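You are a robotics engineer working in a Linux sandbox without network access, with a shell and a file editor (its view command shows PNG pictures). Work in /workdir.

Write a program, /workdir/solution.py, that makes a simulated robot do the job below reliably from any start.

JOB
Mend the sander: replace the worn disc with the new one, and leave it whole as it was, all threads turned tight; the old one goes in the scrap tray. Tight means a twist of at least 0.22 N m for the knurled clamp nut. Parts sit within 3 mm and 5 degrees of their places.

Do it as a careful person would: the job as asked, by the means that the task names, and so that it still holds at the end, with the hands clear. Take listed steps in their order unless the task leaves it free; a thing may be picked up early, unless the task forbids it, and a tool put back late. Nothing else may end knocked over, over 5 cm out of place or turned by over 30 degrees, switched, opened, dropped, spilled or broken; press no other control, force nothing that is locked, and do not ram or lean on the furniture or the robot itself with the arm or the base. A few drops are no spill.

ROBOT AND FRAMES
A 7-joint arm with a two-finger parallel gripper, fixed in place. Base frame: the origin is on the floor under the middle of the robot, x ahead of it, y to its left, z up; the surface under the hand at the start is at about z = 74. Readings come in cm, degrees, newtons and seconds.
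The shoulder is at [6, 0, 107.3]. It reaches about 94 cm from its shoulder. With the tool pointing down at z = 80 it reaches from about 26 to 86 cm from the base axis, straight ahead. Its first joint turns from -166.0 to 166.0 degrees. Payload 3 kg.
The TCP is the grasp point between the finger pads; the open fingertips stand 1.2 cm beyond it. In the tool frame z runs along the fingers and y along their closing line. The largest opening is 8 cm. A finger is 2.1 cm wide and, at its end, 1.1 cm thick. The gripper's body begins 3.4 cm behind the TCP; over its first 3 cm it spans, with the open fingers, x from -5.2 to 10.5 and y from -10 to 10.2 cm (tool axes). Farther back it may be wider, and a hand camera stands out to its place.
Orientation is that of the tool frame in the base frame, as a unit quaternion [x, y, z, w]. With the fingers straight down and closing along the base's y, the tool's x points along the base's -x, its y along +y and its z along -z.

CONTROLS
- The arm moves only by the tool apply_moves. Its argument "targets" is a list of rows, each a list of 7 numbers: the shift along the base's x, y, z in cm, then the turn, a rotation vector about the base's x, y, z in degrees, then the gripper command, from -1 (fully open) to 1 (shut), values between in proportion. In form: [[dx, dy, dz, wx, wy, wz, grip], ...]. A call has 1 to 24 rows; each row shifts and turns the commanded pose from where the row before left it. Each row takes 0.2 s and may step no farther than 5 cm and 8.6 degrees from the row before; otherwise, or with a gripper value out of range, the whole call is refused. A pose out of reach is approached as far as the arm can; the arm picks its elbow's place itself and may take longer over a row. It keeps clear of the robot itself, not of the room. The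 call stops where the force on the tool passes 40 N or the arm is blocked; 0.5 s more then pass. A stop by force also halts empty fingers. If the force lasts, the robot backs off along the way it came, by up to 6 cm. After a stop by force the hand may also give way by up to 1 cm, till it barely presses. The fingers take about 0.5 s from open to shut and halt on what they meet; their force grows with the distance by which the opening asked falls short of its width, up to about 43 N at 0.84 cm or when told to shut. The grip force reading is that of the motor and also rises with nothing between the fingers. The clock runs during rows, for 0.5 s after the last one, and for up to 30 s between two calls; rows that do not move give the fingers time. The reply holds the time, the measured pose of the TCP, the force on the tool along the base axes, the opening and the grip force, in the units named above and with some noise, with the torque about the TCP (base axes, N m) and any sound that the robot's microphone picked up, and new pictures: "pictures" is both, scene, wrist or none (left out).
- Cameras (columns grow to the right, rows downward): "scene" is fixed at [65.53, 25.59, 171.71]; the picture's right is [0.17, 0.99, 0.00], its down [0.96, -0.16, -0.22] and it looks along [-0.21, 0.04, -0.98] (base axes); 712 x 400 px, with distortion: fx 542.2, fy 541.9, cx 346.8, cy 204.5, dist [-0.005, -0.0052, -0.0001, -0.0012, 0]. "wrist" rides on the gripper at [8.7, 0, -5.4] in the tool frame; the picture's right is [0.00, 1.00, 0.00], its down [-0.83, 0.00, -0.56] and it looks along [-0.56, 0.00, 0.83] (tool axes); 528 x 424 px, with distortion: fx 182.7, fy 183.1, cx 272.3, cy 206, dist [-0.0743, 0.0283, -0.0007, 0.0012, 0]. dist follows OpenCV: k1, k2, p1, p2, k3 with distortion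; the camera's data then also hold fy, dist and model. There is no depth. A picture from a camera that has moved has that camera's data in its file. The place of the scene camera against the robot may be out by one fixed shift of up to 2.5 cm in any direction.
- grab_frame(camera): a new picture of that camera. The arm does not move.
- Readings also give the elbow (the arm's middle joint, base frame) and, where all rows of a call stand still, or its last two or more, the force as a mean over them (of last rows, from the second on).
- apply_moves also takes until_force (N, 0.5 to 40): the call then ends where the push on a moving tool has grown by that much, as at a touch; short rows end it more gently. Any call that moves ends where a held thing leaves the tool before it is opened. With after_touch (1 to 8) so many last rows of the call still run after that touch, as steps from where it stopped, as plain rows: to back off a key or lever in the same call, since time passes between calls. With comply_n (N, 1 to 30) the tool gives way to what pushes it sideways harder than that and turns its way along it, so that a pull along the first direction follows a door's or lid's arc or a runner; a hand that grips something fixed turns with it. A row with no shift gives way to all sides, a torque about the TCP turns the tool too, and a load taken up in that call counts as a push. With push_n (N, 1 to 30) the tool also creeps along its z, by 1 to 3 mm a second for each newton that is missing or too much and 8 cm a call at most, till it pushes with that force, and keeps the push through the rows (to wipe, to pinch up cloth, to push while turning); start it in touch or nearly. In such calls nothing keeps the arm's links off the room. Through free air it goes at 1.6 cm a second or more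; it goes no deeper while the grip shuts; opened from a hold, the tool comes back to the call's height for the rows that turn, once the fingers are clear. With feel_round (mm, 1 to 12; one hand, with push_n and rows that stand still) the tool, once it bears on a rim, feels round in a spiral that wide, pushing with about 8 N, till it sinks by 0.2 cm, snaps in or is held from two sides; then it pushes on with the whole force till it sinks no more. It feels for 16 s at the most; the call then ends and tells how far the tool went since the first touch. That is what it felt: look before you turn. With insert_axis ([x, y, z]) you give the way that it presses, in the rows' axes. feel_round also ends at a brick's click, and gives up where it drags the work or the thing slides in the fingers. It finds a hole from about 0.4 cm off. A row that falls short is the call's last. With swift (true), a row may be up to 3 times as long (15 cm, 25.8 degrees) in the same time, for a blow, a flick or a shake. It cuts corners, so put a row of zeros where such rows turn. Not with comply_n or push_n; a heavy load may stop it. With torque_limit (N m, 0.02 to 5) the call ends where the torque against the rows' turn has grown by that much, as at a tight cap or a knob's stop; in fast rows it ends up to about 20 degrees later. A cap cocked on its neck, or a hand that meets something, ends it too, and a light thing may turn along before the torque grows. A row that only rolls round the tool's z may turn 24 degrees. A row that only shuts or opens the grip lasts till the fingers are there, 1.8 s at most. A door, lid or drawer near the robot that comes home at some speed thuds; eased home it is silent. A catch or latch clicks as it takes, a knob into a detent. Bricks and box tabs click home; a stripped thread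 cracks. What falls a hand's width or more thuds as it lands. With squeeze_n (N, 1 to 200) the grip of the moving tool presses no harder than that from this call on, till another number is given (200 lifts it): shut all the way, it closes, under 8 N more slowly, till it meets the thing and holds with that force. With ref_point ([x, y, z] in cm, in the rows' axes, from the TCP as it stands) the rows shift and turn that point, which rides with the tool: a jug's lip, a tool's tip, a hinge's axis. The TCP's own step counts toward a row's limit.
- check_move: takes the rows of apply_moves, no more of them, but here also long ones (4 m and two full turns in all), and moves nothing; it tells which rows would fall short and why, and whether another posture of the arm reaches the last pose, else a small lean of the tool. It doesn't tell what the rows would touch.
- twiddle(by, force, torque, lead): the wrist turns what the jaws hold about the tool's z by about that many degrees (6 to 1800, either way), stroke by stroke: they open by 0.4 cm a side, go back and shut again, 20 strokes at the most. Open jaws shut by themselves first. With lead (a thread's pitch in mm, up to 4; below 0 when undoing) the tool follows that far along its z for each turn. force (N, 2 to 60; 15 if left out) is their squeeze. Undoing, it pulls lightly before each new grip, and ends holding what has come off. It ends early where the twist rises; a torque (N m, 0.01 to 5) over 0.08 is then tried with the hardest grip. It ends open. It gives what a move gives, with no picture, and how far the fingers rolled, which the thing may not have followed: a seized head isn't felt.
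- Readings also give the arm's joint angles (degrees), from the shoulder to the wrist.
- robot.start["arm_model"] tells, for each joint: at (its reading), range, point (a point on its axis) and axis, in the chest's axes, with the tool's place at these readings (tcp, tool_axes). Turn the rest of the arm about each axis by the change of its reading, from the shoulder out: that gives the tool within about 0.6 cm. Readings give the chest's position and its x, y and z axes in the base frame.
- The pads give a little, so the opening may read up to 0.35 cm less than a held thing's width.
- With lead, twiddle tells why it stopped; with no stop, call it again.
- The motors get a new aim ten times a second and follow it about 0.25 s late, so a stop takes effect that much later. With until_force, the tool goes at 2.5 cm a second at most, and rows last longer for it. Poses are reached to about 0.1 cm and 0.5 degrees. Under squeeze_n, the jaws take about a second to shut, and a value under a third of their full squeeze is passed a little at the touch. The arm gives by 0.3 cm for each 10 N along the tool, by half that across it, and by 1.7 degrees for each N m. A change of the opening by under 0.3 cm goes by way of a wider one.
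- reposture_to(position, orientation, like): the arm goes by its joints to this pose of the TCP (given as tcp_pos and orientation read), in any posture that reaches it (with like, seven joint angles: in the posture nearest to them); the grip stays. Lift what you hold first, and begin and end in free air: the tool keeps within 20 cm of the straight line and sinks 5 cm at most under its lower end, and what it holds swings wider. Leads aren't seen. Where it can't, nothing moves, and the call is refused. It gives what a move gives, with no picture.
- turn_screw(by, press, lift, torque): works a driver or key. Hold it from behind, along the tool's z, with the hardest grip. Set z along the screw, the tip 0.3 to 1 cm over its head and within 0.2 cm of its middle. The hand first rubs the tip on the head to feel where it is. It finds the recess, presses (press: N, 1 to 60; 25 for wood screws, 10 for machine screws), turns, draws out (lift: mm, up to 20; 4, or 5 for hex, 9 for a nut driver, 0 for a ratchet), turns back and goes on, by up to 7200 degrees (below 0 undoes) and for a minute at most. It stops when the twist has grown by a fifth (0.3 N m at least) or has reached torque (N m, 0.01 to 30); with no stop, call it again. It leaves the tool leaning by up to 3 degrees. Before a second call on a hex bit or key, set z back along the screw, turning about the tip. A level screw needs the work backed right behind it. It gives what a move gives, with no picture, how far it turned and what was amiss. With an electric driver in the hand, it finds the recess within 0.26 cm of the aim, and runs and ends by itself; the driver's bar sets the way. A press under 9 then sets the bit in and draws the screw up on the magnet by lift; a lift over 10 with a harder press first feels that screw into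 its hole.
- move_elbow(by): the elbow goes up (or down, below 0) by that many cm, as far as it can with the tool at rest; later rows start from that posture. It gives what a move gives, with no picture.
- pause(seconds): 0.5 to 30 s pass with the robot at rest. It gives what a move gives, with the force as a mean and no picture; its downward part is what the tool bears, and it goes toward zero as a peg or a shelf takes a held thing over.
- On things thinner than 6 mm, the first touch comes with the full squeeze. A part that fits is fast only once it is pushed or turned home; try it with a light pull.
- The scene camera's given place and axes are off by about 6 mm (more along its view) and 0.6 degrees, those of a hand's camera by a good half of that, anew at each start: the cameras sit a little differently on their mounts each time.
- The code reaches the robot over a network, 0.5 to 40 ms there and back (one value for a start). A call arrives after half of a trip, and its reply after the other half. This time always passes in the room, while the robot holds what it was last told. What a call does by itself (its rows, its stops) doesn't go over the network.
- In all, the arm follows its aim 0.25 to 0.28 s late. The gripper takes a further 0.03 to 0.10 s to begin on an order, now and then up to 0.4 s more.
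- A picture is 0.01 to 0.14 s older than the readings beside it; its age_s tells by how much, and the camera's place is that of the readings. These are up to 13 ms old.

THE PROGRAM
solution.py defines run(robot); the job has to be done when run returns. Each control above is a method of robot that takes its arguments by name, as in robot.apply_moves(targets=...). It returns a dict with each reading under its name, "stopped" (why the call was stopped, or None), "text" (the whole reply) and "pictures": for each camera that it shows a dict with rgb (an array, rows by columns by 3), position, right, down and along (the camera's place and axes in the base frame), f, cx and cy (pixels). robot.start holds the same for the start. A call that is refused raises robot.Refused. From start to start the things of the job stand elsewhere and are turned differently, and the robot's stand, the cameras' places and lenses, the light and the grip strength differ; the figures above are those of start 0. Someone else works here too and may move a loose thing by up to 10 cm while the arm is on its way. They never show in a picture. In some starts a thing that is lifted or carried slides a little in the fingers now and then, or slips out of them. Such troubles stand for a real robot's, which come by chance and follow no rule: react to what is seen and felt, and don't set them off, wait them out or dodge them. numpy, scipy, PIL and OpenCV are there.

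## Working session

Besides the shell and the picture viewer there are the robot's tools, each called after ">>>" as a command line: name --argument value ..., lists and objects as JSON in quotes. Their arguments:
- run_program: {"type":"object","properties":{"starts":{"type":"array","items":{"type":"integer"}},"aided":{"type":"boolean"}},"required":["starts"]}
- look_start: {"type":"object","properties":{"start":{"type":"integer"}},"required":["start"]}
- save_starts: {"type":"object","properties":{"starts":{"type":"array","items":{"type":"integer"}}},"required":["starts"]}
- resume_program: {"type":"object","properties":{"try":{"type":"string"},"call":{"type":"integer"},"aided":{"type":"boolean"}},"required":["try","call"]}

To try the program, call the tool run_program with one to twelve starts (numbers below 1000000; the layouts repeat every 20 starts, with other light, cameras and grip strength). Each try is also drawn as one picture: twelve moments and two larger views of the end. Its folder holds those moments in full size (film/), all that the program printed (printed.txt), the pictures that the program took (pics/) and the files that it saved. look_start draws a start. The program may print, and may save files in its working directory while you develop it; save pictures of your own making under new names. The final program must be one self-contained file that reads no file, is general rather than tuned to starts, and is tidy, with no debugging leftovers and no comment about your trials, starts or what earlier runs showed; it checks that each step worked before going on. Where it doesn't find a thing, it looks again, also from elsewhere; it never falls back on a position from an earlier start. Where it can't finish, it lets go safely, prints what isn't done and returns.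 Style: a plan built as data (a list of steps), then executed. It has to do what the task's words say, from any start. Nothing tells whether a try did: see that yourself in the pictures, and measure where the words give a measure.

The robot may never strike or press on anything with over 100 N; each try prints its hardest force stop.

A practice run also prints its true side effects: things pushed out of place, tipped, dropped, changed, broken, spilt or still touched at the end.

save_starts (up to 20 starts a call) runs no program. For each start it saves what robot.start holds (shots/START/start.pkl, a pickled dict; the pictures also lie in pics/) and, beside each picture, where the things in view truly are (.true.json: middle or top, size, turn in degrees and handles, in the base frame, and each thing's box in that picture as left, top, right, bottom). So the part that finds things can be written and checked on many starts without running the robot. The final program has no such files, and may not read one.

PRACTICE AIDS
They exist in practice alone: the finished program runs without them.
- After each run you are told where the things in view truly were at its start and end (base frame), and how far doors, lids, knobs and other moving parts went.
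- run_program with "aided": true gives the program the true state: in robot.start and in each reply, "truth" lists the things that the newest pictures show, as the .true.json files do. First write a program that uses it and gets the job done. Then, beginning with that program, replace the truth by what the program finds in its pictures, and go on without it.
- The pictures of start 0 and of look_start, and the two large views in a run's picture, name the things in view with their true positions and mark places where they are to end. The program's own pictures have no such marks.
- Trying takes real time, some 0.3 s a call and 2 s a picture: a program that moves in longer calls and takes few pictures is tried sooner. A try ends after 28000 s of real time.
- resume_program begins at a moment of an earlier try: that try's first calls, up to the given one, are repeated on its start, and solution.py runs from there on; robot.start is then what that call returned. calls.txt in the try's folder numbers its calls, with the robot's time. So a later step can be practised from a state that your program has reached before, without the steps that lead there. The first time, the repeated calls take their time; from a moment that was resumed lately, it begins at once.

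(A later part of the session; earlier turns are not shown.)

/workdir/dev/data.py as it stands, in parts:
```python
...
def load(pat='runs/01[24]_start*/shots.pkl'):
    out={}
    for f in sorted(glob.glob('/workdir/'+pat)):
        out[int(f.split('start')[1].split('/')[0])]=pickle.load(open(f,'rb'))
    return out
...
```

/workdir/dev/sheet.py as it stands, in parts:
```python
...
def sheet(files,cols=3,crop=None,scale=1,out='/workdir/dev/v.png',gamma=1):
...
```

View /workdir/dev/v.png

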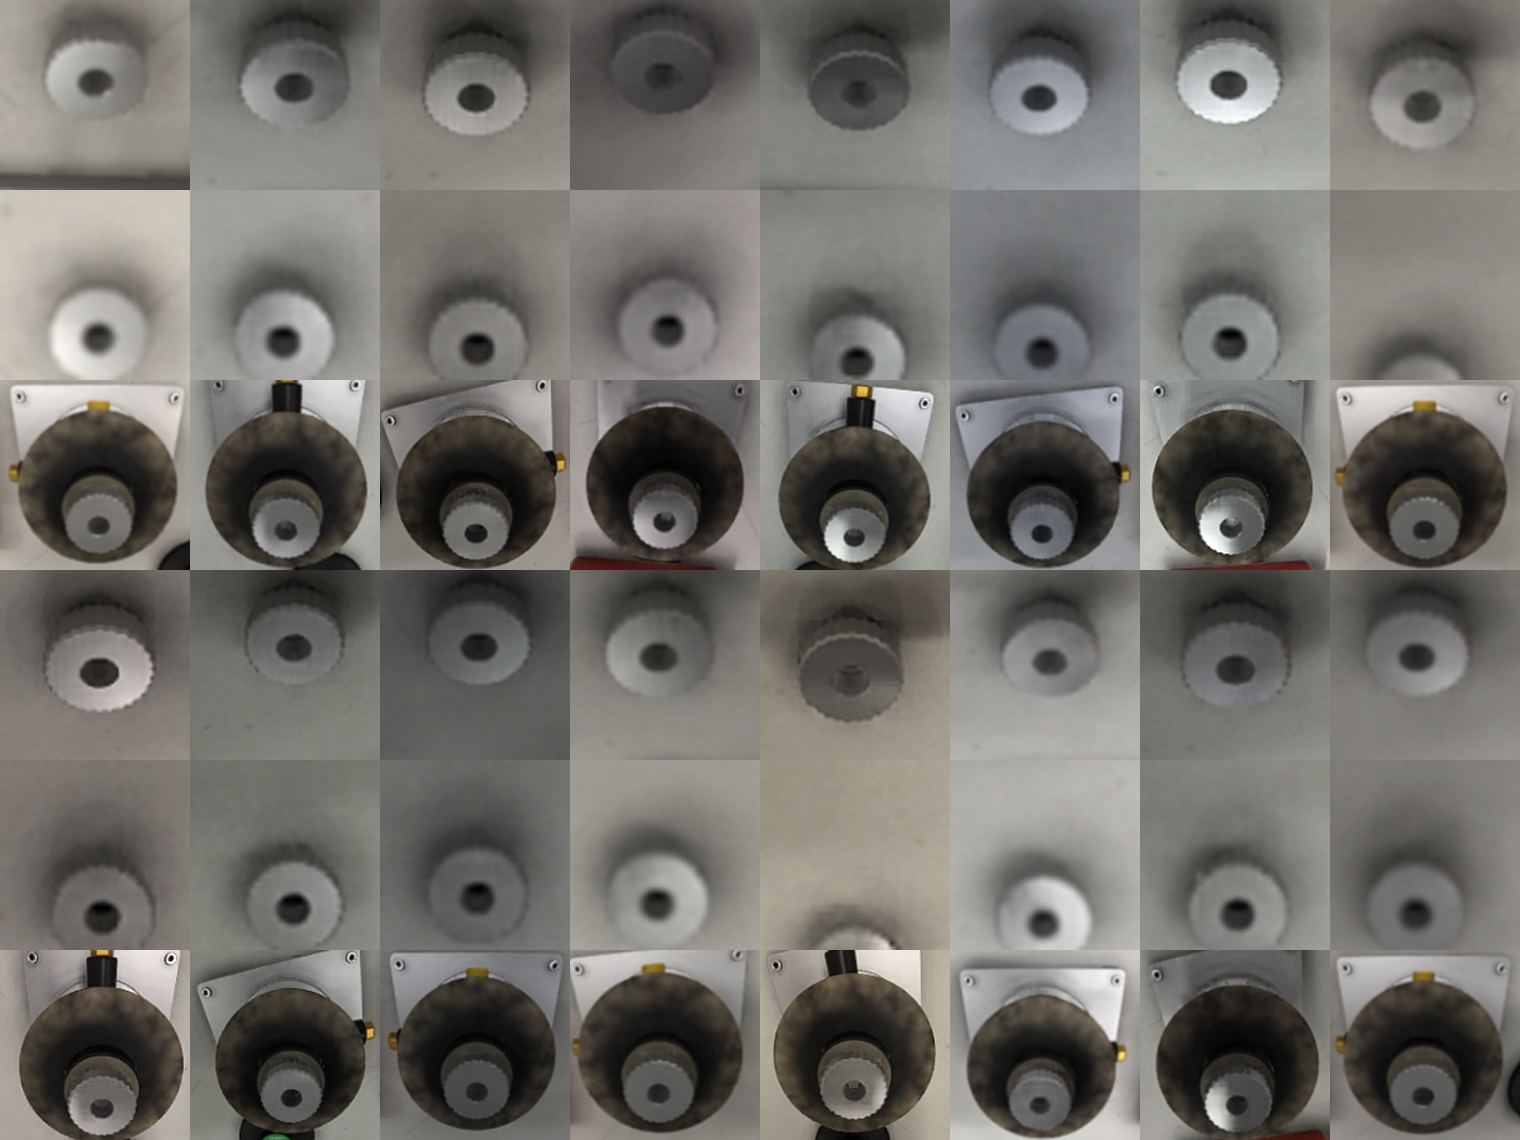

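```bash
cd /workdir; cat > dev/vis.py <<'E'
import numpy as np, cv2
from scipy.optimize import least_squares
from scipy.spatial.transform import Rotation as Rot
UP=np.array([0,0,1.])
class View:
    def __init__(self, picture, mount=np.zeros(6)):
        self.picture=picture
        self.rgb=picture['rgb'].astype(np.float32)
        self.grey=self.rgb.mean(axis=2)
        self.green=self.rgb[...,1]-0.5*(self.rgb[...,0]+self.rgb[...,2])
        self.place(mount)
    def place(self,mount):
        p=self.picture
        axes=np.array([p['right'],p['down'],p['along']],float)
        self.origin=np.array(p['position'],float)+mount[:3]@axes
        self.axes=Rot.from_rotvec(mount[3:],degrees=True).as_matrix()@axes
    def project(self,points):
        p=self.picture
        c=(points-self.origin)@self.axes.T
        depth=np.maximum(c[...,2],1e-3)
        x,y=np.clip(c[...,0]/depth,-3,3),np.clip(c[...,1]/depth,-3,3)
        k1,k2,p1,p2,k3=p.get('dist',np.zeros(5))
        rr=x*x+y*y
        k=1+rr*(k1+rr*(k2+rr*k3))
        u=x*k+2*p1*x*y+p2*(rr+2*x*x); v=y*k+p1*(rr+2*y*y)+2*p2*x*y
        return np.stack([p['f']*u+p['cx'],p.get('fy',p['f'])*v+p['cy']],-1)
    def sample(self,image,points):
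        uv=self.project(points).astype(np.float32)
        return cv2.remap(image,uv[...,0],uv[...,1],cv2.INTER_LINEAR,borderValue=np.nan)
def edges(view,centre,radius,chan,sign,arc,width,n=48):
    """rays (camera axes) to the edge points of a level circle"""
    a=np.linspace(0,2*np.pi,n,endpoint=False)
    out=np.stack([np.cos(a),np.sin(a),0*a],1)
    facing=out@(view.origin-centre)-radius
    if arc=='far': out=out[facing<0]
    if arc=='near': out=out[facing>0]
    if not len(out): return np.zeros((0,3)),np.zeros(0),0
    px=np.linalg.norm(view.origin-centre)/view.picture['f']
    r=radius+np.arange(-width-2*px,width+2*px,px/4)
    prof=view.sample(getattr(view,chan),centre+out[:,None]*r[None,:,None])
    from scipy.ndimage import gaussian_filter1d
    g=gaussian_filter1d(prof,3,axis=1,order=1,mode='nearest')[:,7:-7]*4; r=r[7:-7]
    g=np.nan_to_num(g*sign if sign else abs(g))
    i=g.argmax(1); ok=(i>0)&(i<len(r)-1); i=np.clip(i,1,len(r)-2); k=np.arange(len(i))
    l,m,h=g[k,i-1],g[k,i],g[k,i+1]
    rr=r[i]+px/4*0.5*(l-h)/np.minimum(l-2*m+h,-1e-6)
    ok&=m>2
    pts=centre+out*rr[:,None]
    return ((pts-view.origin)@view.axes.T)[ok],m[ok],len(out)
def resid(view,rays,centre,radius):
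    d=rays@view.axes
    hit=view.origin+d*((centre[2]-view.origin[2])/d[:,2:])
    return (np.linalg.norm(hit[:,:2]-centre[:2],axis=1)-radius)*view.picture['f']/np.linalg.norm(view.origin-centre)
E
cat > dev/geo.py <<'E'
import sys; sys.path.insert(0,'/workdir/dev')
from vis import *; from data import *
D=load()
# rings: radius, height, chan, sign, arc
def fit(views,c,rings,mount,freemount,freegeo,prior=np.array([.3]*3+[.35]*3)):
    rings=[list(r) for r in rings]; c=np.array(c,float); mount=mount.copy()
    for w in (.5,.25,.15):
        for v in views: v.place(mount)
        obs=[(v,j,edges(v,np.r_[c[:2],r[1]],r[0],*r[2:],min(w,.6*r[0]))[0]) for v in views for j,r in enumerate(rings)]
        def f(x):
            m=x[2:8] if freemount else mount
            for v in views: v.place(m)
            g=x[8:].reshape(-1,2)
            e=[resid(v,o,np.r_[x[:2],g[j,1]],g[j,0]) for v,j,o in obs]
            return np.concatenate(e+[(x[2:8])/prior*.5,((g-g0)*np.array(freegeo)).ravel()])
        g0=np.array([r[:2] for r in rings])
        s=least_squares(f,np.r_[c[:2],mount,g0.ravel()],loss='soft_l1',f_scale=.4)
        c[:2]=s.x[:2]
        if freemount: mount=s.x[2:8]
        for r,g in zip(rings,s.x[8:].reshape(-1,2)): r[:2]=g
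    return c,mount,np.array([r[:2] for r in rings]),np.median(abs(s.fun))
if __name__=='__main__':
  np.set_printoptions(precision=2,suppress=True,linewidth=200)
  for s,S in D.items():
    V=[View(x['pic']) for x in S if x['tag'] in('sander','survey') and x['cam']=='wrist']
    t=tr(S[2],'knur')
    c,m,g,e=fit(V,t,[(5,84.65,'grey',1,'far'),(5,83.4,'grey',1,'near'),(1.68,88,'grey',-1,'far'),(.5,88,'grey',1,'all')],np.zeros(6),1,[[.1,.1],[30,.1],[.1,1000],[.1,1000]])
    print(s,c[:2]-t[:2],m,g.ravel(),round(e,2),end=' | ')
    V=[View(x['pic']) for x in S if x['tag'] in('near_new ','over_new ')][-2:]; t=tr([x for x in S if x['tag']=='near_new '][-1],'new ')
    c,m,g,e=fit(V,t,[(2.2,76.8,'green',-1,'all'),(.75,76.8,'green',1,'all')],m,0,[[.1,1000],[.1,1000]])
    print(c[:2]-t[:2],g[:,0],end=' | ')
    for tag in ('over_knur','near_knur'):
        x=[x for x in S if x['tag']==tag][-1]; t=tr(x,'knur')
        c,m,g,e=fit([View(x['pic'])],t,[(.5,75.8,'grey',1,'all')],m,0,[[.1,1000]])
        print(c[:2]-t[:2],g[:,0],end=' ')
    print()
E
python3 dev/geo.py
```

```text
1 [ 0.   -0.07] [-0.17  0.1  -0.07  0.24 -0.51  0.03] [ 5.   84.52  4.95 82.13  1.66 88.    0.54 88.  ] 0.2 | [-0.1  -0.09] [2.11 0.9 ] | [-0.03 -0.1 ] [0.51] [-0.05 -0.09] [0.54] 
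2 [-0.09  0.05] [ 0.06 -0.15  0.29  0.37  0.19  0.18] [ 5.   84.53  4.96 82.4   1.66 88.    0.55 88.  ] 0.19 | [-0.06 -0.02] [2.1  0.92] | [-0.1   0.04] [0.53] [-0.11 -0.01] [0.57] 
3 [-0.03  0.04] [-0.01 -0.32  0.12  0.38 -0.15  0.12] [ 4.98 84.53  4.94 82.34  1.63 88.    0.55 88.  ] 0.17 | [ 0.03 -0.04] [2.08 0.93] | [-0.03 -0.  ] [0.55] [-0.08  0.01] [0.57] 
4 [ 0.   -0.03] [ 0.04  0.3  -0.09  0.35 -0.11  0.37] [ 4.94 84.58  4.98 85.53  1.63 88.    0.54 88.  ] 0.19 | [ 0.02 -0.02] [2.08 0.91] | [-0.03 -0.11] [0.53] [ 0.03 -0.03] [0.53] 
10 [-0.04 -0.1 ] [ 0.02 -0.28 -0.61 -0.25  0.12 -0.49] [ 5.02 84.52  4.98 82.35  1.65 88.    0.56 88.  ] 0.23 | [0.02 0.03] [2.1  0.93] | [-0.02 -0.06] [0.55] [ 0.01 -0.05] [0.55] 
11 [-0.09  0.04] [ 0.17 -0.16 -0.61  0.12 -0.06 -0.01] [ 5.03 84.48  4.96 82.27  1.66 88.    0.55 88.  ] 0.22 | [-0.08  0.14] [2.11 0.92] | [-0.06  0.06] [0.53] [-0.09  0.04] [0.56] 
12 [ 0.05 -0.02] [ 0.19  0.03  0.05  0.34 -0.19  0.07] [ 4.98 84.57  4.94 82.3   1.64 88.    0.56 88.  ] 0.19 | [-0.05 -0.03] [2.08 0.94] | [-0.12 -0.08] [0.55] [-0.06 -0.12] [0.57] 
13 [ 0.02 -0.01] [ 0.15 -0.05  0.57  0.17 -0.26 -0.08] [ 4.98 84.55  4.94 82.24  1.66 88.    0.54 88.  ] 0.18 | [ 0.09 -0.05] [2.11 0.91] | [-0.04 -0.11] [0.52] [-0.02 -0.1 ] [0.56] 
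14 [-0.03  0.03] [-0.26 -0.38  0.45  0.15 -0.29  0.52] [ 5.02 84.52  4.98 82.48  1.65 88.    0.56 88.  ] 0.18 | [ 0.13 -0.06] [2.09 0.95] | [-0.03  0.07] [0.55] [-0.07  0.09] [0.59] 
15 [ 0.02 -0.03] [-0.23  0.11 -1.27  0.6  -0.13  0.01] [ 5.   84.56  4.95 82.52  1.64 88.    0.56 88.  ] 0.19 | [0.07 0.01] [2.08 0.93] | [ 0.04 -0.01] [0.55] [ 0.04 -0.02] [0.58] 
17 [-0.09  0.01] [-0.    0.25  0.06  0.82 -0.21  0.15] [ 4.94 84.57  4.99 86.38  1.63 88.    0.55 88.  ] 0.18 | [-0.04 -0.06] [2.07 0.91] | [-0.19 -0.04] [0.54] [-0.13 -0.05] [0.56] 
5 [-0.01  0.  ] [ 0.26  0.05  0.57  0.61 -0.11  0.12] [ 4.94 84.59  4.97 85.54  1.65 88.    0.54 88.  ] 0.19 | [-0.02  0.08] [2.09 0.91] | [-0.01 -0.09] [0.52] [-0.03 -0.06] [0.55] 
6 [-0.1  -0.07] [ 0.04  0.31  0.29 -0.1   0.19 -0.22] [ 4.97 84.59  4.95 82.89  1.65 88.    0.56 88.  ] 0.18 | [0.02 0.01] [2.07 0.93] | [-0.11  0.  ] [0.56] [-0.1  -0.07] [0.5] 
7 [0.04 0.06] [ 0.1  -0.15 -0.75  0.01 -0.25  0.03] [ 4.92 84.55  4.85 82.08  1.63 88.    0.53 88.  ] 0.23 | [0.03 0.04] [2.08 0.89] | [ 0.03 -0.06] [0.51] [0.01 0.01] [0.54] 
8 [-0.02 -0.04] [-0.18 -0.13  0.24 -0.03  0.03 -0.17] [ 4.96 84.58  4.91 82.27  1.64 88.    0.55 88.  ] 0.22 | [ 0.04 -0.04] [2.08 0.92] | [-0.06 -0.05] [0.54] [-0.03 -0.05] [0.57] 
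9 [0.01 0.03] [ 0.15  0.12  0.13  0.19 -0.45 -0.3 ] [ 4.95 84.55  4.91 82.27  1.65 88.    0.53 88.  ] 0.19 | [ 0.14 -0.04] [2.1 0.9] | [-0.    0.03] [0.51] [0.01 0.03] [0.55] 
```

```bash
cd /workdir; ls; ls dev runs; cat dev/lib.py; cat dev/e9.py
```

```text
dev
pics
runs
shots
solution.py
start0
dev:
data.py
e1.py
e10.py
e2.py
e3.py
e4.py
e5.py
e6.py
e7.py
e8.py
e9.py
geo.py
lib.py
mk.sh
sc0.png
sc1.png
sc2.png
sc3.png
sheet.py
v.png
vis.py

runs:
002_start0
003_start0
004_start0
005_start0
006_start0
007_start0
008_start0
009_start0
010_start0
011_start0
012_start1
012_start2
012_start3
012_start4
013_start0
014_start10
014_start11
014_start12
014_start13
014_start14
014_start15
014_start17
014_start5
014_start6
014_start7
014_start8
014_start9
import numpy as np, cv2, pickle
from scipy.spatial.transform import Rotation as Rot
def down(yaw, tilt=0):
    return Rot.from_euler('z',yaw,degrees=True)*Rot.from_euler('y',tilt,degrees=True)*Rot.from_quat([0,1,0,0])
class A:
    def __init__(s,robot,grip=-1):
        s.r=robot; s.last=robot.start; s.grip=grip
        if 'tcp_pos' not in s.last: s.last=robot.pause(seconds=.5)
        s.sync()
    def sync(s): s.cp=s.p; s.cR=s.R
    @property
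    def p(s): return np.array(s.last['tcp_pos'],float)
    @property
    def R(s): return Rot.from_quat(s.last['orientation'])
    def yawof(s,R):
        x=-R.as_matrix()[:,0]; y=np.degrees(np.arctan2(x[1],x[0]))
        g=np.degrees(np.arctan2(s.p[1],s.p[0]-6))-s.last['joint angles'][6]
        return y+360*round((g-y)/360)
    @property
    def yaw(s): return s.yawof(s.R)
    def show(s,tag=''):
        l=s.last
        print(tag,'t',l['clock'],'p',l['tcp_pos'],'yaw %.1f'%s.yaw,'lean %.1f'%np.degrees(np.arccos(-s.R.as_matrix()[2,2])),'F',l.get('mean force',l['force']),'T',l['ft_torque'],'w',l['grip_width'],'g',l['grasp_force'],'j7',l['joint angles'][6],'stop',(l['stopped'] or '')[:40],l.get('sound',''))
    def go(s,p=None,yaw=None,grip=None,step=4.0,rstep=8,tail=0,tilt=0,check=True,**kw):
        y0=s.yawof(s.cR)
        p=s.cp if p is None else np.array(p,float); yaw=y0 if yaw is None else yaw
        if grip is not None: s.grip=grip
        d=p-s.cp; dy=yaw-y0
        lean=(down(y0,tilt)*s.cR.inv()).as_rotvec(degrees=True)
        n=max(1,int(np.ceil(max(np.linalg.norm(d)/step,(abs(dy)+np.linalg.norm(lean))/rstep))))
        Rs=[Rot.from_euler('z',dy*i/n,degrees=True)*Rot.from_rotvec(lean*i/n,degrees=True) for i in range(n+1)]
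        rows=[[*map(float,d/n),*map(float,(Rs[i+1]*Rs[i].inv()).as_rotvec(degrees=True)),s.grip] for i in range(n)]+[[0,0,0,0,0,0,s.grip]]*tail
        while rows:
            k=dict(kw)
            if len(rows)>24: k.pop('pictures',None)
            s.last=s.r.apply_moves(targets=rows[:24],**k); rows=rows[24:]
            if s.last['stopped']: s.sync(); return s.last
        s.cp=p; s.cR=down(yaw,tilt)
        if check and (np.linalg.norm(s.p-p)>0.8 or abs(s.yaw-yaw)>3):
            print(s.last['text']); raise RuntimeError('short')
        return s.last
    def rows(s,rows,**kw):
        s.last=s.r.apply_moves(targets=[[*map(float,r),s.grip] for r in rows],**kw); return s.last
    def setgrip(s,g,n=4,**kw):
        s.grip=g; return s.rows([[0]*6]*n,**kw)
    def fine(s,p,tol=0.03,v=False):
        p=np.array(p,float)
        for i in range(5):
            e=p-s.p
            if v: print('   fine',e.round(2))
            if np.abs(e[:2]).max()<=tol and abs(e[2])<0.08: break
            s.rows([[*e,0,0,0],[0]*6,[0]*6])
        s.cp=p
    def extra(s): return s.last['text'].split('1.0]]\n')[-1].replace('\n','; ')
def things(l):
    return {t['name'][:4]:(t['centre'],t['yaw'],t['tilt']) for t in l.get('truth',[]) if 'centre' in t and t['name'][:4] in ('new ','knur','worn')}
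def gw(w): return 1-2*w/8.0
def unit(y): return np.array([np.cos(np.radians(y)),np.sin(np.radians(y))])
def azi(p): return np.degrees(np.arctan2(p[1],p[0]-6))
def clear(p,yaw,obs):
    u=-unit(yaw); v=np.array([-u[1],u[0]]); d=obs[:,:2]-p[:2]
    x=d@u; y=d@v
    return (np.hypot(np.maximum(np.maximum(-5.2-x,x-10.5),0),np.maximum(abs(y)-10.2,0))-obs[:,2]).min()
def best_yaw(p,obs):
    ys=azi(p)+np.arange(-100,191,5)
    return max(ys,key=lambda y:min(clear(p,y,obs),4)-abs(y-azi(p)-45)/200)
def run(robot):
    shots=[]
    import sys,traceback
    out=sys.stdout; sys.stdout=open('log.txt','w')
    try: job(robot,shots)
    except Exception as e: traceback.print_exc(file=sys.stdout); print(repr(e),file=out)
    finally: pickle.dump(shots,open('shots.pkl','wb')); sys.stdout.close(); sys.stdout=out
def job(robot,shots):
    a=A(robot,-1); T={}
    def upd(l):
        for t in l.get('truth',[]): T[t['name'][:4]]=t
    upd(robot.start)
    def C(k): upd(a.last); t=T[k]; return np.array(t.get('centre',t.get('top')),float)
    def pic(tag,cam='wrist'):
        f=robot.grab_frame(camera=cam); upd(f)
        shots.append(dict(tag=tag,cam=cam,pic=f['pictures'][cam],tcp=a.p,quat=a.last['orientation'],truth=f['truth'],w=a.last['grip_width']))
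    def H(tag,k):
        c=C(k); o=a.R.inv().apply(c-a.p)
        print('  ',tag,k,'t',a.last['clock'],'z',a.p[2],'off',o.round(2),'tilt',T[k]['tilt'],'w',a.last['grip_width'],'at',c,(a.last['stopped'] or '')[:30],[l for l in a.last['text'].split('\n') if 'sound' in l or 'thud' in l])
        return a.last['grip_width']>2
    n=C('knur'); az=azi(n); tray=C('scra'); ty=T['scra']['yaw']
    obs=[[n[0],n[1],6]]+[[*(tray[:2]+unit(ty)*i+unit(ty+90)*j),1] for i in np.linspace(-7,7,5) for j in np.linspace(-9.5,9.5,7)]
    obs=np.array(obs)
    a.go([*(n[:2]-6*unit(az)),104],az,tail=2); pic('survey'); pic('survey','scene')
    for y in (az-90,az,az+90,az+180):
        a.go([*(n[:2]+3*unit(y)),93],y,tail=3); pic('sander')
    z=87.7; a.go([*n[:2],91],az-45,grip=gw(5.5)); a.go([*n[:2],z],tail=2,step=1); a.fine([*n[:2],z],tol=.05)
    for i in range(16):
        a.go([*n[:2],z],az-45,tail=1); e=a.p-[*n[:2],z]; a.fine([*n[:2],z],tol=.06)
        a.setgrip(1,n=3,squeeze_n=200 if i==0 else 30)
        if i==0: pic('nut_on_held')
        a.rows([[0,0,0.075/9,0,0,20]]*9+[[0]*6],**({'comply_n':3} if i%2 else {})); z+=.075; a.sync(); a.show('undo %s'%e.round(2))
        if i>=9:
            a.go(a.cp+[0,0,.6],step=.15,until_force=5,tail=2,check=False)
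            if not a.last['stopped']: break
        a.setgrip(gw(5.5),n=2)
    print('strokes',i+1); a.setgrip(1,n=1,squeeze_n=200)
    def carry(k,p,yaw,z=92):
        a.go([*a.cp[:2],z]); H('up',k)
        m=(a.cp[:2]+p[:2])/2
        a.go([*m,z],(a.yaw+yaw)/2); H('mid',k)
        a.go([*p[:2],z],yaw,tail=1); ok=H('over',k); pic('held_'+k); return ok
    def put(k,z,w,f=3):
        a.go([*a.cp[:2],z+1],tail=1); H('low',k)
        a.go([*a.cp[:2],z-.6],step=.1,until_force=f); H('touch',k); pic('touch_'+k)
        a.setgrip(gw(w),n=3); H('open',k)
        a.go([*a.cp[:2],a.cp[2]+5],tail=1); pic('left_'+k); a.go([*a.cp[:2],92])
    def pick(k,dz):
        for i in range(4):
            c=C(k); y=best_yaw(c,obs)
            if T[k]['tilt']>5 or c[2]>75.6:
                a.go([*c[:2],93],y,grip=-1,tail=1); pic('odd_'+k); pic('odd','scene'); raise RuntimeError('odd %s'%T[k])
            tl=0
            if np.hypot(c[0]-6,c[1])>76: y=azi(c)+180; tl=8
            a.go([*c[:2],92],y,grip=-1,tail=1,tilt=tl); pic('over_'+k)
            if np.linalg.norm(C(k)-c)>.3: print('moved',k,c,C(k)); continue
            a.go([*c[:2],c[2]+6],tail=2,tilt=tl); pic('near_'+k)
            if np.linalg.norm(C(k)-c)>.3: print('moved late',k,c,C(k)); a.go([*c[:2],92],tilt=tl); continue
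            a.go([*c[:2],c[2]+dz+.3],step=1,tail=1,until_force=6,tilt=tl); a.fine([*c[:2],c[2]+dz],tol=.05)
            a.setgrip(1,n=3); H('shut',k); pic('grip_'+k)
            if tl:
                a.go(a.cp+[0,0,.5],tilt=tl); a.go(a.cp-[*(5*unit(azi(c))),0],tilt=tl); a.go(a.cp-[0,0,.5],tilt=tl,tail=2); a.setgrip(-1); a.go([*a.cp[:2],92]); continue
            return
    d=C('new ')
    spots=[n[:2]+r*unit(t) for r in (14,16,18) for t in az+np.arange(-120,121,10)]
    spots=[s for s in spots if np.linalg.norm(s-d[:2])>12 and np.hypot(s[0]-6,s[1])<76 and clear(s,best_yaw(s,obs),obs)>2]
    s=min(spots,key=lambda s:np.hypot(s[0]-6,s[1])*.2-(s-n[:2])@unit(ty+90)*.3); print('spot',s)
    H('free','knur'); pic('free_nut')
    if carry('knur',s,best_yaw(s,obs),z=90): put('knur',75.6,6)
    else: a.go([*a.cp[:2],93]); pic('lost'); pic('lost','scene')
    y=ty+90 if ty+90-az>-90 else ty+270
    a.go([*n[:2],92],y,grip=-1,tail=2); pic('no_nut'); a.go([*n[:2],86.4],step=1,tail=1); a.fine([*n[:2],86.15],tol=.05); a.setgrip(1,n=3); H('shut','worn'); pic('grip_worn')
    a.go([*n[:2],91],step=.5,until_force=10); H('off','worn')
    if carry('worn',C('scra'),y,z=91): put('worn',77.15,7)
    else: a.go([*a.cp[:2],97]); pic('lost'); pic('lost','scene')
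    a.go([*(n[:2]+3*unit(y)),93],tail=2); pic('bare'); pic('bare','scene')
    for i in range(3):
        pick('new ',1.35)
        if carry('new ',n,a.yaw if abs(a.yaw-az-45)<130 else az-70): break
        pic('lost','scene')
    o=C('new ')-a.p
    a.fine([*(n[:2]-o[:2]),90.5],tol=.05); a.go([*a.cp[:2],85.6],step=.2,until_force=5); H('seat','new '); pic('seat_new')
    if a.p[2]>86.6:
        a.rows([[0]*6]*6,push_n=8,feel_round=3); print(a.last['text'][-250:]); H('felt','new '); a.sync()
    a.setgrip(-1,n=3); H('open','new '); a.go([*n[:2],92],tail=2); pic('new_on')
    for i in range(3):
        pick('knur',.7)
        if carry('knur',n,az+135,z=90): break
        pic('lost','scene')
    o=C('knur')-a.p
    a.fine([*(n[:2]-o[:2]),89.5],tol=.05); a.go([*a.cp[:2],88],step=.1,until_force=3); H('seat','knur'); pic('seat_nut')
    z=a.p[2]
    for i in range(16):
        a.rows([[0,0,-0.075/15,0,0,-12]]*15,torque_limit=.35); z-=.075; a.sync(); H('turn','knur'); a.show()
        a.setgrip(gw(5.5),n=2) if not a.last['stopped'] else None
        if a.last['stopped']: break
        a.go([*n[:2],z],az+135,tail=1); a.fine([*n[:2],z],tol=.06); a.setgrip(1,n=3)
    a.setgrip(gw(6),n=2); a.go([*n[:2],93],tail=2); pic('end')
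```

```bash
cd /workdir; cat dev/vis.py dev/geo.py dev/data.py dev/sheet.py dev/mk.sh; cat shots/0/pics/*.true.json | head -120; ls shots/0 shots/0/pics
```

```text
import numpy as np, cv2
from scipy.optimize import least_squares
from scipy.spatial.transform import Rotation as Rot
UP=np.array([0,0,1.])
class View:
    def __init__(self, picture, mount=np.zeros(6)):
        self.picture=picture
        self.rgb=picture['rgb'].astype(np.float32)
        self.grey=self.rgb.mean(axis=2)
        self.green=self.rgb[...,1]-0.5*(self.rgb[...,0]+self.rgb[...,2])
        self.place(mount)
    def place(self,mount):
        p=self.picture
        axes=np.array([p['right'],p['down'],p['along']],float)
        self.origin=np.array(p['position'],float)+mount[:3]@axes
        self.axes=Rot.from_rotvec(mount[3:],degrees=True).as_matrix()@axes
    def project(self,points):
        p=self.picture
        c=(points-self.origin)@self.axes.T
        depth=np.maximum(c[...,2],1e-3)
        x,y=np.clip(c[...,0]/depth,-3,3),np.clip(c[...,1]/depth,-3,3)
        k1,k2,p1,p2,k3=p.get('dist',np.zeros(5))
        rr=x*x+y*y
        k=1+rr*(k1+rr*(k2+rr*k3))
        u=x*k+2*p1*x*y+p2*(rr+2*x*x); v=y*k+p1*(rr+2*y*y)+2*p2*x*y
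        return np.stack([p['f']*u+p['cx'],p.get('fy',p['f'])*v+p['cy']],-1)
    def sample(self,image,points):
        uv=self.project(points).astype(np.float32)
        return cv2.remap(image,uv[...,0],uv[...,1],cv2.INTER_LINEAR,borderValue=np.nan)
def edges(view,centre,radius,chan,sign,arc,width,n=48):
    """rays (camera axes) to the edge points of a level circle"""
    a=np.linspace(0,2*np.pi,n,endpoint=False)
    out=np.stack([np.cos(a),np.sin(a),0*a],1)
    facing=out@(view.origin-centre)-radius
    if arc=='far': out=out[facing<0]
    if arc=='near': out=out[facing>0]
    if not len(out): return np.zeros((0,3)),np.zeros(0),0
    px=np.linalg.norm(view.origin-centre)/view.picture['f']
    r=radius+np.arange(-width-2*px,width+2*px,px/4)
    prof=view.sample(getattr(view,chan),centre+out[:,None]*r[None,:,None])
    from scipy.ndimage import gaussian_filter1d
    g=gaussian_filter1d(prof,3,axis=1,order=1,mode='nearest')[:,7:-7]*4; r=r[7:-7]
    g=np.nan_to_num(g*sign if sign else abs(g))
    i=g.argmax(1); ok=(i>0)&(i<len(r)-1); i=np.clip(i,1,len(r)-2); k=np.arange(len(i))
    l,m,h=g[k,i-1],g[k,i],g[k,i+1]
    rr=r[i]+px/4*0.5*(l-h)/np.minimum(l-2*m+h,-1e-6)
    ok&=m>2
    pts=centre+out*rr[:,None]
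    return ((pts-view.origin)@view.axes.T)[ok],m[ok],len(out)
def resid(view,rays,centre,radius):
    d=rays@view.axes
    hit=view.origin+d*((centre[2]-view.origin[2])/d[:,2:])
    return (np.linalg.norm(hit[:,:2]-centre[:2],axis=1)-radius)*view.picture['f']/np.linalg.norm(view.origin-centre)
import sys; sys.path.insert(0,'/workdir/dev')
from vis import *; from data import *
D=load()
# rings: radius, height, chan, sign, arc
def fit(views,c,rings,mount,freemount,freegeo,prior=np.array([.3]*3+[.35]*3)):
    rings=[list(r) for r in rings]; c=np.array(c,float); mount=mount.copy()
    for w in (.5,.25,.15):
        for v in views: v.place(mount)
        obs=[(v,j,edges(v,np.r_[c[:2],r[1]],r[0],*r[2:],min(w,.6*r[0]))[0]) for v in views for j,r in enumerate(rings)]
        def f(x):
            m=x[2:8] if freemount else mount
            for v in views: v.place(m)
            g=x[8:].reshape(-1,2)
            e=[resid(v,o,np.r_[x[:2],g[j,1]],g[j,0]) for v,j,o in obs]
            return np.concatenate(e+[(x[2:8])/prior*.5,((g-g0)*np.array(freegeo)).ravel()])
        g0=np.array([r[:2] for r in rings])
        s=least_squares(f,np.r_[c[:2],mount,g0.ravel()],loss='soft_l1',f_scale=.4)
        c[:2]=s.x[:2]
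        if freemount: mount=s.x[2:8]
        for r,g in zip(rings,s.x[8:].reshape(-1,2)): r[:2]=g
    return c,mount,np.array([r[:2] for r in rings]),np.median(abs(s.fun))
if __name__=='__main__':
  np.set_printoptions(precision=2,suppress=True,linewidth=200)
  for s,S in D.items():
    V=[View(x['pic']) for x in S if x['tag'] in('sander','survey') and x['cam']=='wrist']
    t=tr(S[2],'knur')
    c,m,g,e=fit(V,t,[(5,84.65,'grey',1,'far'),(5,83.4,'grey',1,'near'),(1.68,88,'grey',-1,'far'),(.5,88,'grey',1,'all')],np.zeros(6),1,[[.1,.1],[30,.1],[.1,1000],[.1,1000]])
    print(s,c[:2]-t[:2],m,g.ravel(),round(e,2),end=' | ')
    V=[View(x['pic']) for x in S if x['tag'] in('near_new ','over_new ')][-2:]; t=tr([x for x in S if x['tag']=='near_new '][-1],'new ')
    c,m,g,e=fit(V,t,[(2.2,76.8,'green',-1,'all'),(.75,76.8,'green',1,'all')],m,0,[[.1,1000],[.1,1000]])
    print(c[:2]-t[:2],g[:,0],end=' | ')
    for tag in ('over_knur','near_knur'):
        x=[x for x in S if x['tag']==tag][-1]; t=tr(x,'knur')
        c,m,g,e=fit([View(x['pic'])],t,[(.5,75.8,'grey',1,'all')],m,0,[[.1,1000]])
        print(c[:2]-t[:2],g[:,0],end=' ')
    print()
import glob,pickle,numpy as np
def load(pat='runs/01[24]_start*/shots.pkl'):
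    out={}
    for f in sorted(glob.glob('/workdir/'+pat)):
        out[int(f.split('start')[1].split('/')[0])]=pickle.load(open(f,'rb'))
    return out
def tr(sh,k):
    for t in sh['truth']:
        if t['name'][:4]==k and 'centre' in t: return np.array(t['centre'],float)
import sys,glob,cv2,numpy as np
# sheet.py run pattern cols [crop x y s scale] 
def sheet(files,cols=3,crop=None,scale=1,out='/workdir/dev/v.png',gamma=1):
    ims=[]
    for f in files:
        im=cv2.imread(f) if isinstance(f,str) else f
        if crop: x0,y0,x1,y1=crop; im=im[y0:y1,x0:x1]
        if gamma!=1: im=((im/255.)**gamma*255).astype(np.uint8)
        im=cv2.resize(im,None,fx=scale,fy=scale,interpolation=cv2.INTER_CUBIC if scale>=1 else cv2.INTER_AREA)
        if isinstance(f,str): cv2.putText(im,f.split('/')[-3][:14]+' '+f.split('/')[-1][:5],(3,14),0,0.45,(0,255,255),1)
        ims.append(im)
    while len(ims)%cols: ims.append(ims[0]*0)
    cv2.imwrite(out,np.vstack([np.hstack(ims[i:i+cols]) for i in range(0,len(ims),cols)]))
#!/bin/bash
cat /workdir/dev/lib.py $1 > /workdir/solution.py
{"time_s": 0.0, "things": [{"name": "new disc", "centre": [48.7, 47.2, 75.4], "size": [10.0, 10.0, 2.8], "yaw": -78.0, "tilt": 0, "foot_top_z": [74.0, 76.8], "box": [424, 185, 481, 240]}, {"name": "knurled clamp nut", "centre": [55.9, 36.1, 87.1], "size": [3.4, 3.4, 1.8], "yaw": -45.0, "tilt": 0, "foot_top_z": [86.2, 88.0], "box": [397, 242, 419, 265]}, {"name": "worn disc", "centre": [55.9, 36.1, 84.8], "size": [10.0, 10.0, 2.8], "yaw": -45.0, "tilt": 0, "foot_top_z": [83.4, 86.2], "box": [374, 225, 437, 287]}, {"name": "scrap tray", "top": [69.3, 21.2, 74.4], "size": [13.8, 18.8], "yaw": -45.0}]}{"time_s": 0.0, "things": [{"name": "new disc", "centre": [48.7, 47.2, 75.4], "size": [10.0, 10.0, 2.8], "yaw":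 -78.0, "tilt": 0, "foot_top_z": [74.0, 76.8], "box": [295, 175, 331, 207]}, {"name": "knurled clamp nut", "centre": [55.9, 36.1, 87.1], "size": [3.4, 3.4, 1.8], "yaw": -45.0, "tilt": 0, "foot_top_z": [86.2, 88.0], "box": [268, 234, 282, 246]}, {"name": "worn disc", "centre": [55.9, 36.1, 84.8], "size": [10.0, 10.0, 2.8], "yaw": -45.0, "tilt": 0, "foot_top_z": [83.4, 86.2], "box": [257, 217, 293, 245]}, {"name": "scrap tray", "top": [69.3, 21.2, 74.4], "size": [13.8, 18.8], "yaw": -45.0}]}shots/0:
pics
start.pkl

shots/0/pics:
000_scene.json
000_scene.png
000_scene.true.json
000_wrist.json
000_wrist.png
000_wrist.true.json
```

```bash
cd /workdir; python -c "
import sys; sys.path.insert(0,'dev')
from sheet import sheet
sheet([f'shots/{i}/pics/000_scene.png' for i in range(0,12)],cols=3,scale=0.85,out='dev/v.png')
sheet([f'shots/{i}/pics/000_wrist.png' for i in range(0,20)],cols=5,scale=0.7,out='dev/v2.png')
sheet([f'shots/{i}/pics/000_scene.png' for i in range(12,20)],cols=3,scale=0.85,out='dev/v3.png')
import pickle,json
for i in range(20):
    s=pickle.load(open(f'shots/{i}/start.pkl','rb'))
    t=json.load(open(f'shots/{i}/pics/000_scene.true.json'))['things']
    print(i,s['tcp_pos'],s['pictures']['scene']['position'],[(x['name'][:4],x.get('centre',x.get('top'))[:2]) for x in t])
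print(s.keys(), s['pictures']['wrist'].keys()); print(s['arm_model'])
"; nproc
```

```text
0 [30.68, 35.64, 115.65] [ 65.53  25.59 171.71] [('new ', [48.7, 47.2]), ('knur', [55.9, 36.1]), ('worn', [55.9, 36.1]), ('scra', [69.3, 21.2])]
1 [5.64, 48.12, 106.21] [ 39.13  43.89 178.85] [('new ', [52.7, 65.9]), ('knur', [52.3, 46.7]), ('worn', [52.3, 46.7]), ('scra', [65.8, 31.8])]
2 [28.91, 47.93, 114.62] [ 59.98  11.85 166.13] [('new ', [34.0, 50.3]), ('knur', [48.8, 43.1]), ('worn', [48.8, 43.1]), ('scra', [62.2, 28.3])]
3 [38.54, -4.41, 107.41] [ 63.45  19.32 169.98] [('new ', [38.6, 40.3]), ('knur', [48.8, 29.0]), ('worn', [48.8, 29.0]), ('scra', [62.2, 14.1]), ('scra', [62.2, 14.1])]
4 [10.5, 35.93, 112.45] [ 20.45   5.69 166.7 ] [('new ', [18.9, 46.7]), ('knur', [38.2, 39.6]), ('worn', [38.2, 39.6]), ('scra', [51.6, 24.8])]
5 [34.18, 34.44, 110.93] [ 45.21  40.74 175.54] [('new ', [41.2, 59.4]), ('knur', [52.3, 39.6]), ('worn', [52.3, 39.6]), ('scra', [65.8, 24.7])]
6 [47.73, 18.59, 115.11] [ 73.93  36.1  169.27] [('new ', [47.7, 48.0]), ('knur', [55.9, 36.1]), ('worn', [55.9, 36.1]), ('scra', [69.3, 21.2]), ('scra', [69.3, 21.2])]
7 [33.05, 45.2, 111.14] [ 50.33  21.01 208.91] [('new ', [41.6, 59.4]), ('knur', [48.8, 43.1]), ('worn', [48.8, 43.1]), ('scra', [62.2, 28.3])]
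8 [37.21, -6.55, 114.58] [ 55.35  23.65 170.2 ] [('new ', [34.3, 37.5]), ('knur', [48.8, 29.0]), ('worn', [48.8, 29.0]), ('scra', [62.2, 14.1])]
9 [14.5, 48.89, 115.98] [ 31.28  34.71 172.59] [('new ', [38.8, 53.9]), ('knur', [45.3, 39.6]), ('worn', [45.3, 39.6]), ('scra', [58.7, 24.7])]
10 [9.15, 36.44, 105.66] [ 31.89  51.06 174.28] [('new ', [35.7, 60.5]), ('knur', [45.3, 46.7]), ('worn', [45.3, 46.7]), ('scra', [58.7, 31.8])]
11 [44.12, 33.54, 106.78] [ 65.97  30.74 171.49] [('new ', [35.7, 51.8]), ('knur', [45.3, 32.5]), ('worn', [45.3, 32.5]), ('scra', [58.7, 17.7]), ('scra', [58.7, 17.7])]
12 [31.95, 37.11, 112.63] [ 34.11  -6.43 167.06] [('new ', [22.7, 42.0]), ('knur', [45.2, 32.5]), ('worn', [45.2, 32.5]), ('scra', [58.7, 17.7])]
13 [39.14, 9.29, 111.16] [ 57.14  20.31 169.49] [('new ', [34.8, 51.1]), ('knur', [48.8, 43.1]), ('worn', [48.8, 43.1]), ('scra', [62.2, 28.3])]
14 [35.09, 42.12, 108.91] [ 53.3   13.94 169.46] [('new ', [32.2, 50.6]), ('knur', [45.3, 39.6]), ('worn', [45.3, 39.6]), ('scra', [58.7, 24.7]), ('scra', [58.7, 24.7])]
15 [44.38, -6.48, 111.97] [ 44.95 -44.03 200.63] [('new ', [37.5, -4.9]), ('knur', [50.0, -9.0]), ('worn', [50.0, -9.0]), ('scra', [49.0, -29.0]), ('scra', [49.0, -29.0])]
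16 [51.08, -13.05, 109.53] [ 62.94  19.12 178.74] [('new ', [53.8, 51.0]), ('knur', [52.3, 32.5]), ('worn', [52.3, 32.5]), ('scra', [65.8, 17.7])]
17 [40.17, 8.5, 110.03] [ 15.99  45.81 165.55] [('new ', [21.3, 37.5]), ('knur', [38.2, 32.5]), ('worn', [38.2, 32.5]), ('scra', [51.6, 17.7]), ('scra', [51.6, 17.7])]
18 [17.04, 35.81, 108.86] [ 18.86  24.76 169.74] [('new ', [48.1, 60.1]), ('knur', [55.9, 43.1]), ('worn', [55.9, 43.1]), ('scra', [69.3, 28.3])]
19 [33.2, 35.38, 107.91] [ 54.42  29.02 169.08] [('new ', [32.9, 49.0]), ('knur', [48.8, 43.1]), ('worn', [48.8, 43.1]), ('scra', [62.2, 28.3]), ('scra', [62.2, 28.3])]
dict_keys(['stopped', 'text', 'clock', 'tcp_pos', 'orientation', 'force', 'ft_torque', 'grip_width', 'grasp_force', 'joint angles', 'elbow', 'chest position', 'chest axes', 'pictures', 'arm_model']) dict_keys(['position', 'right', 'down', 'along', 'f', 'cx', 'cy', 'fy', 'dist', 'model', 'age_s', 'rgb'])
{'at': [69.24, -18.49, -15.74, 136.55, -5.63, 61.41, 56.97], 'range': [[-164.0, 164.0], [-99.0, 99.0], [-164.0, 164.0], [6.0, 174.0], [-164.0, 164.0], [-33.0, 179.0], [-209.0, 119.0]], 'point': [[6.0, 0.0, 0.0], [6.0, 0.0, 0.0], [2.45, -9.37, 29.97], [7.21, -3.12, 32.49], [28.4, 28.0, 21.32], [28.4, 28.0, 21.32], [33.2, 35.38, 10.62]], 'axis': [[0.0, 0.0, 1.0], [-0.9351, 0.3545, 0.0], [-0.1124, -0.2966, 0.9484], [-0.8088, 0.5817, 0.086], [0.4786, 0.7362, -0.4785], [-0.8384, 0.545, 0.0], [0.0, -0.0001, -1.0]], 'slides': [False, False, False, False, False, False, False], 'tcp': [33.2, 35.38, 0.62], 'tool_axes': [[-1.0, -0.0001, 0.0], [-0.0001, 1.0, -0.0001], [0.0, -0.0001, -1.0]]}
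2
```

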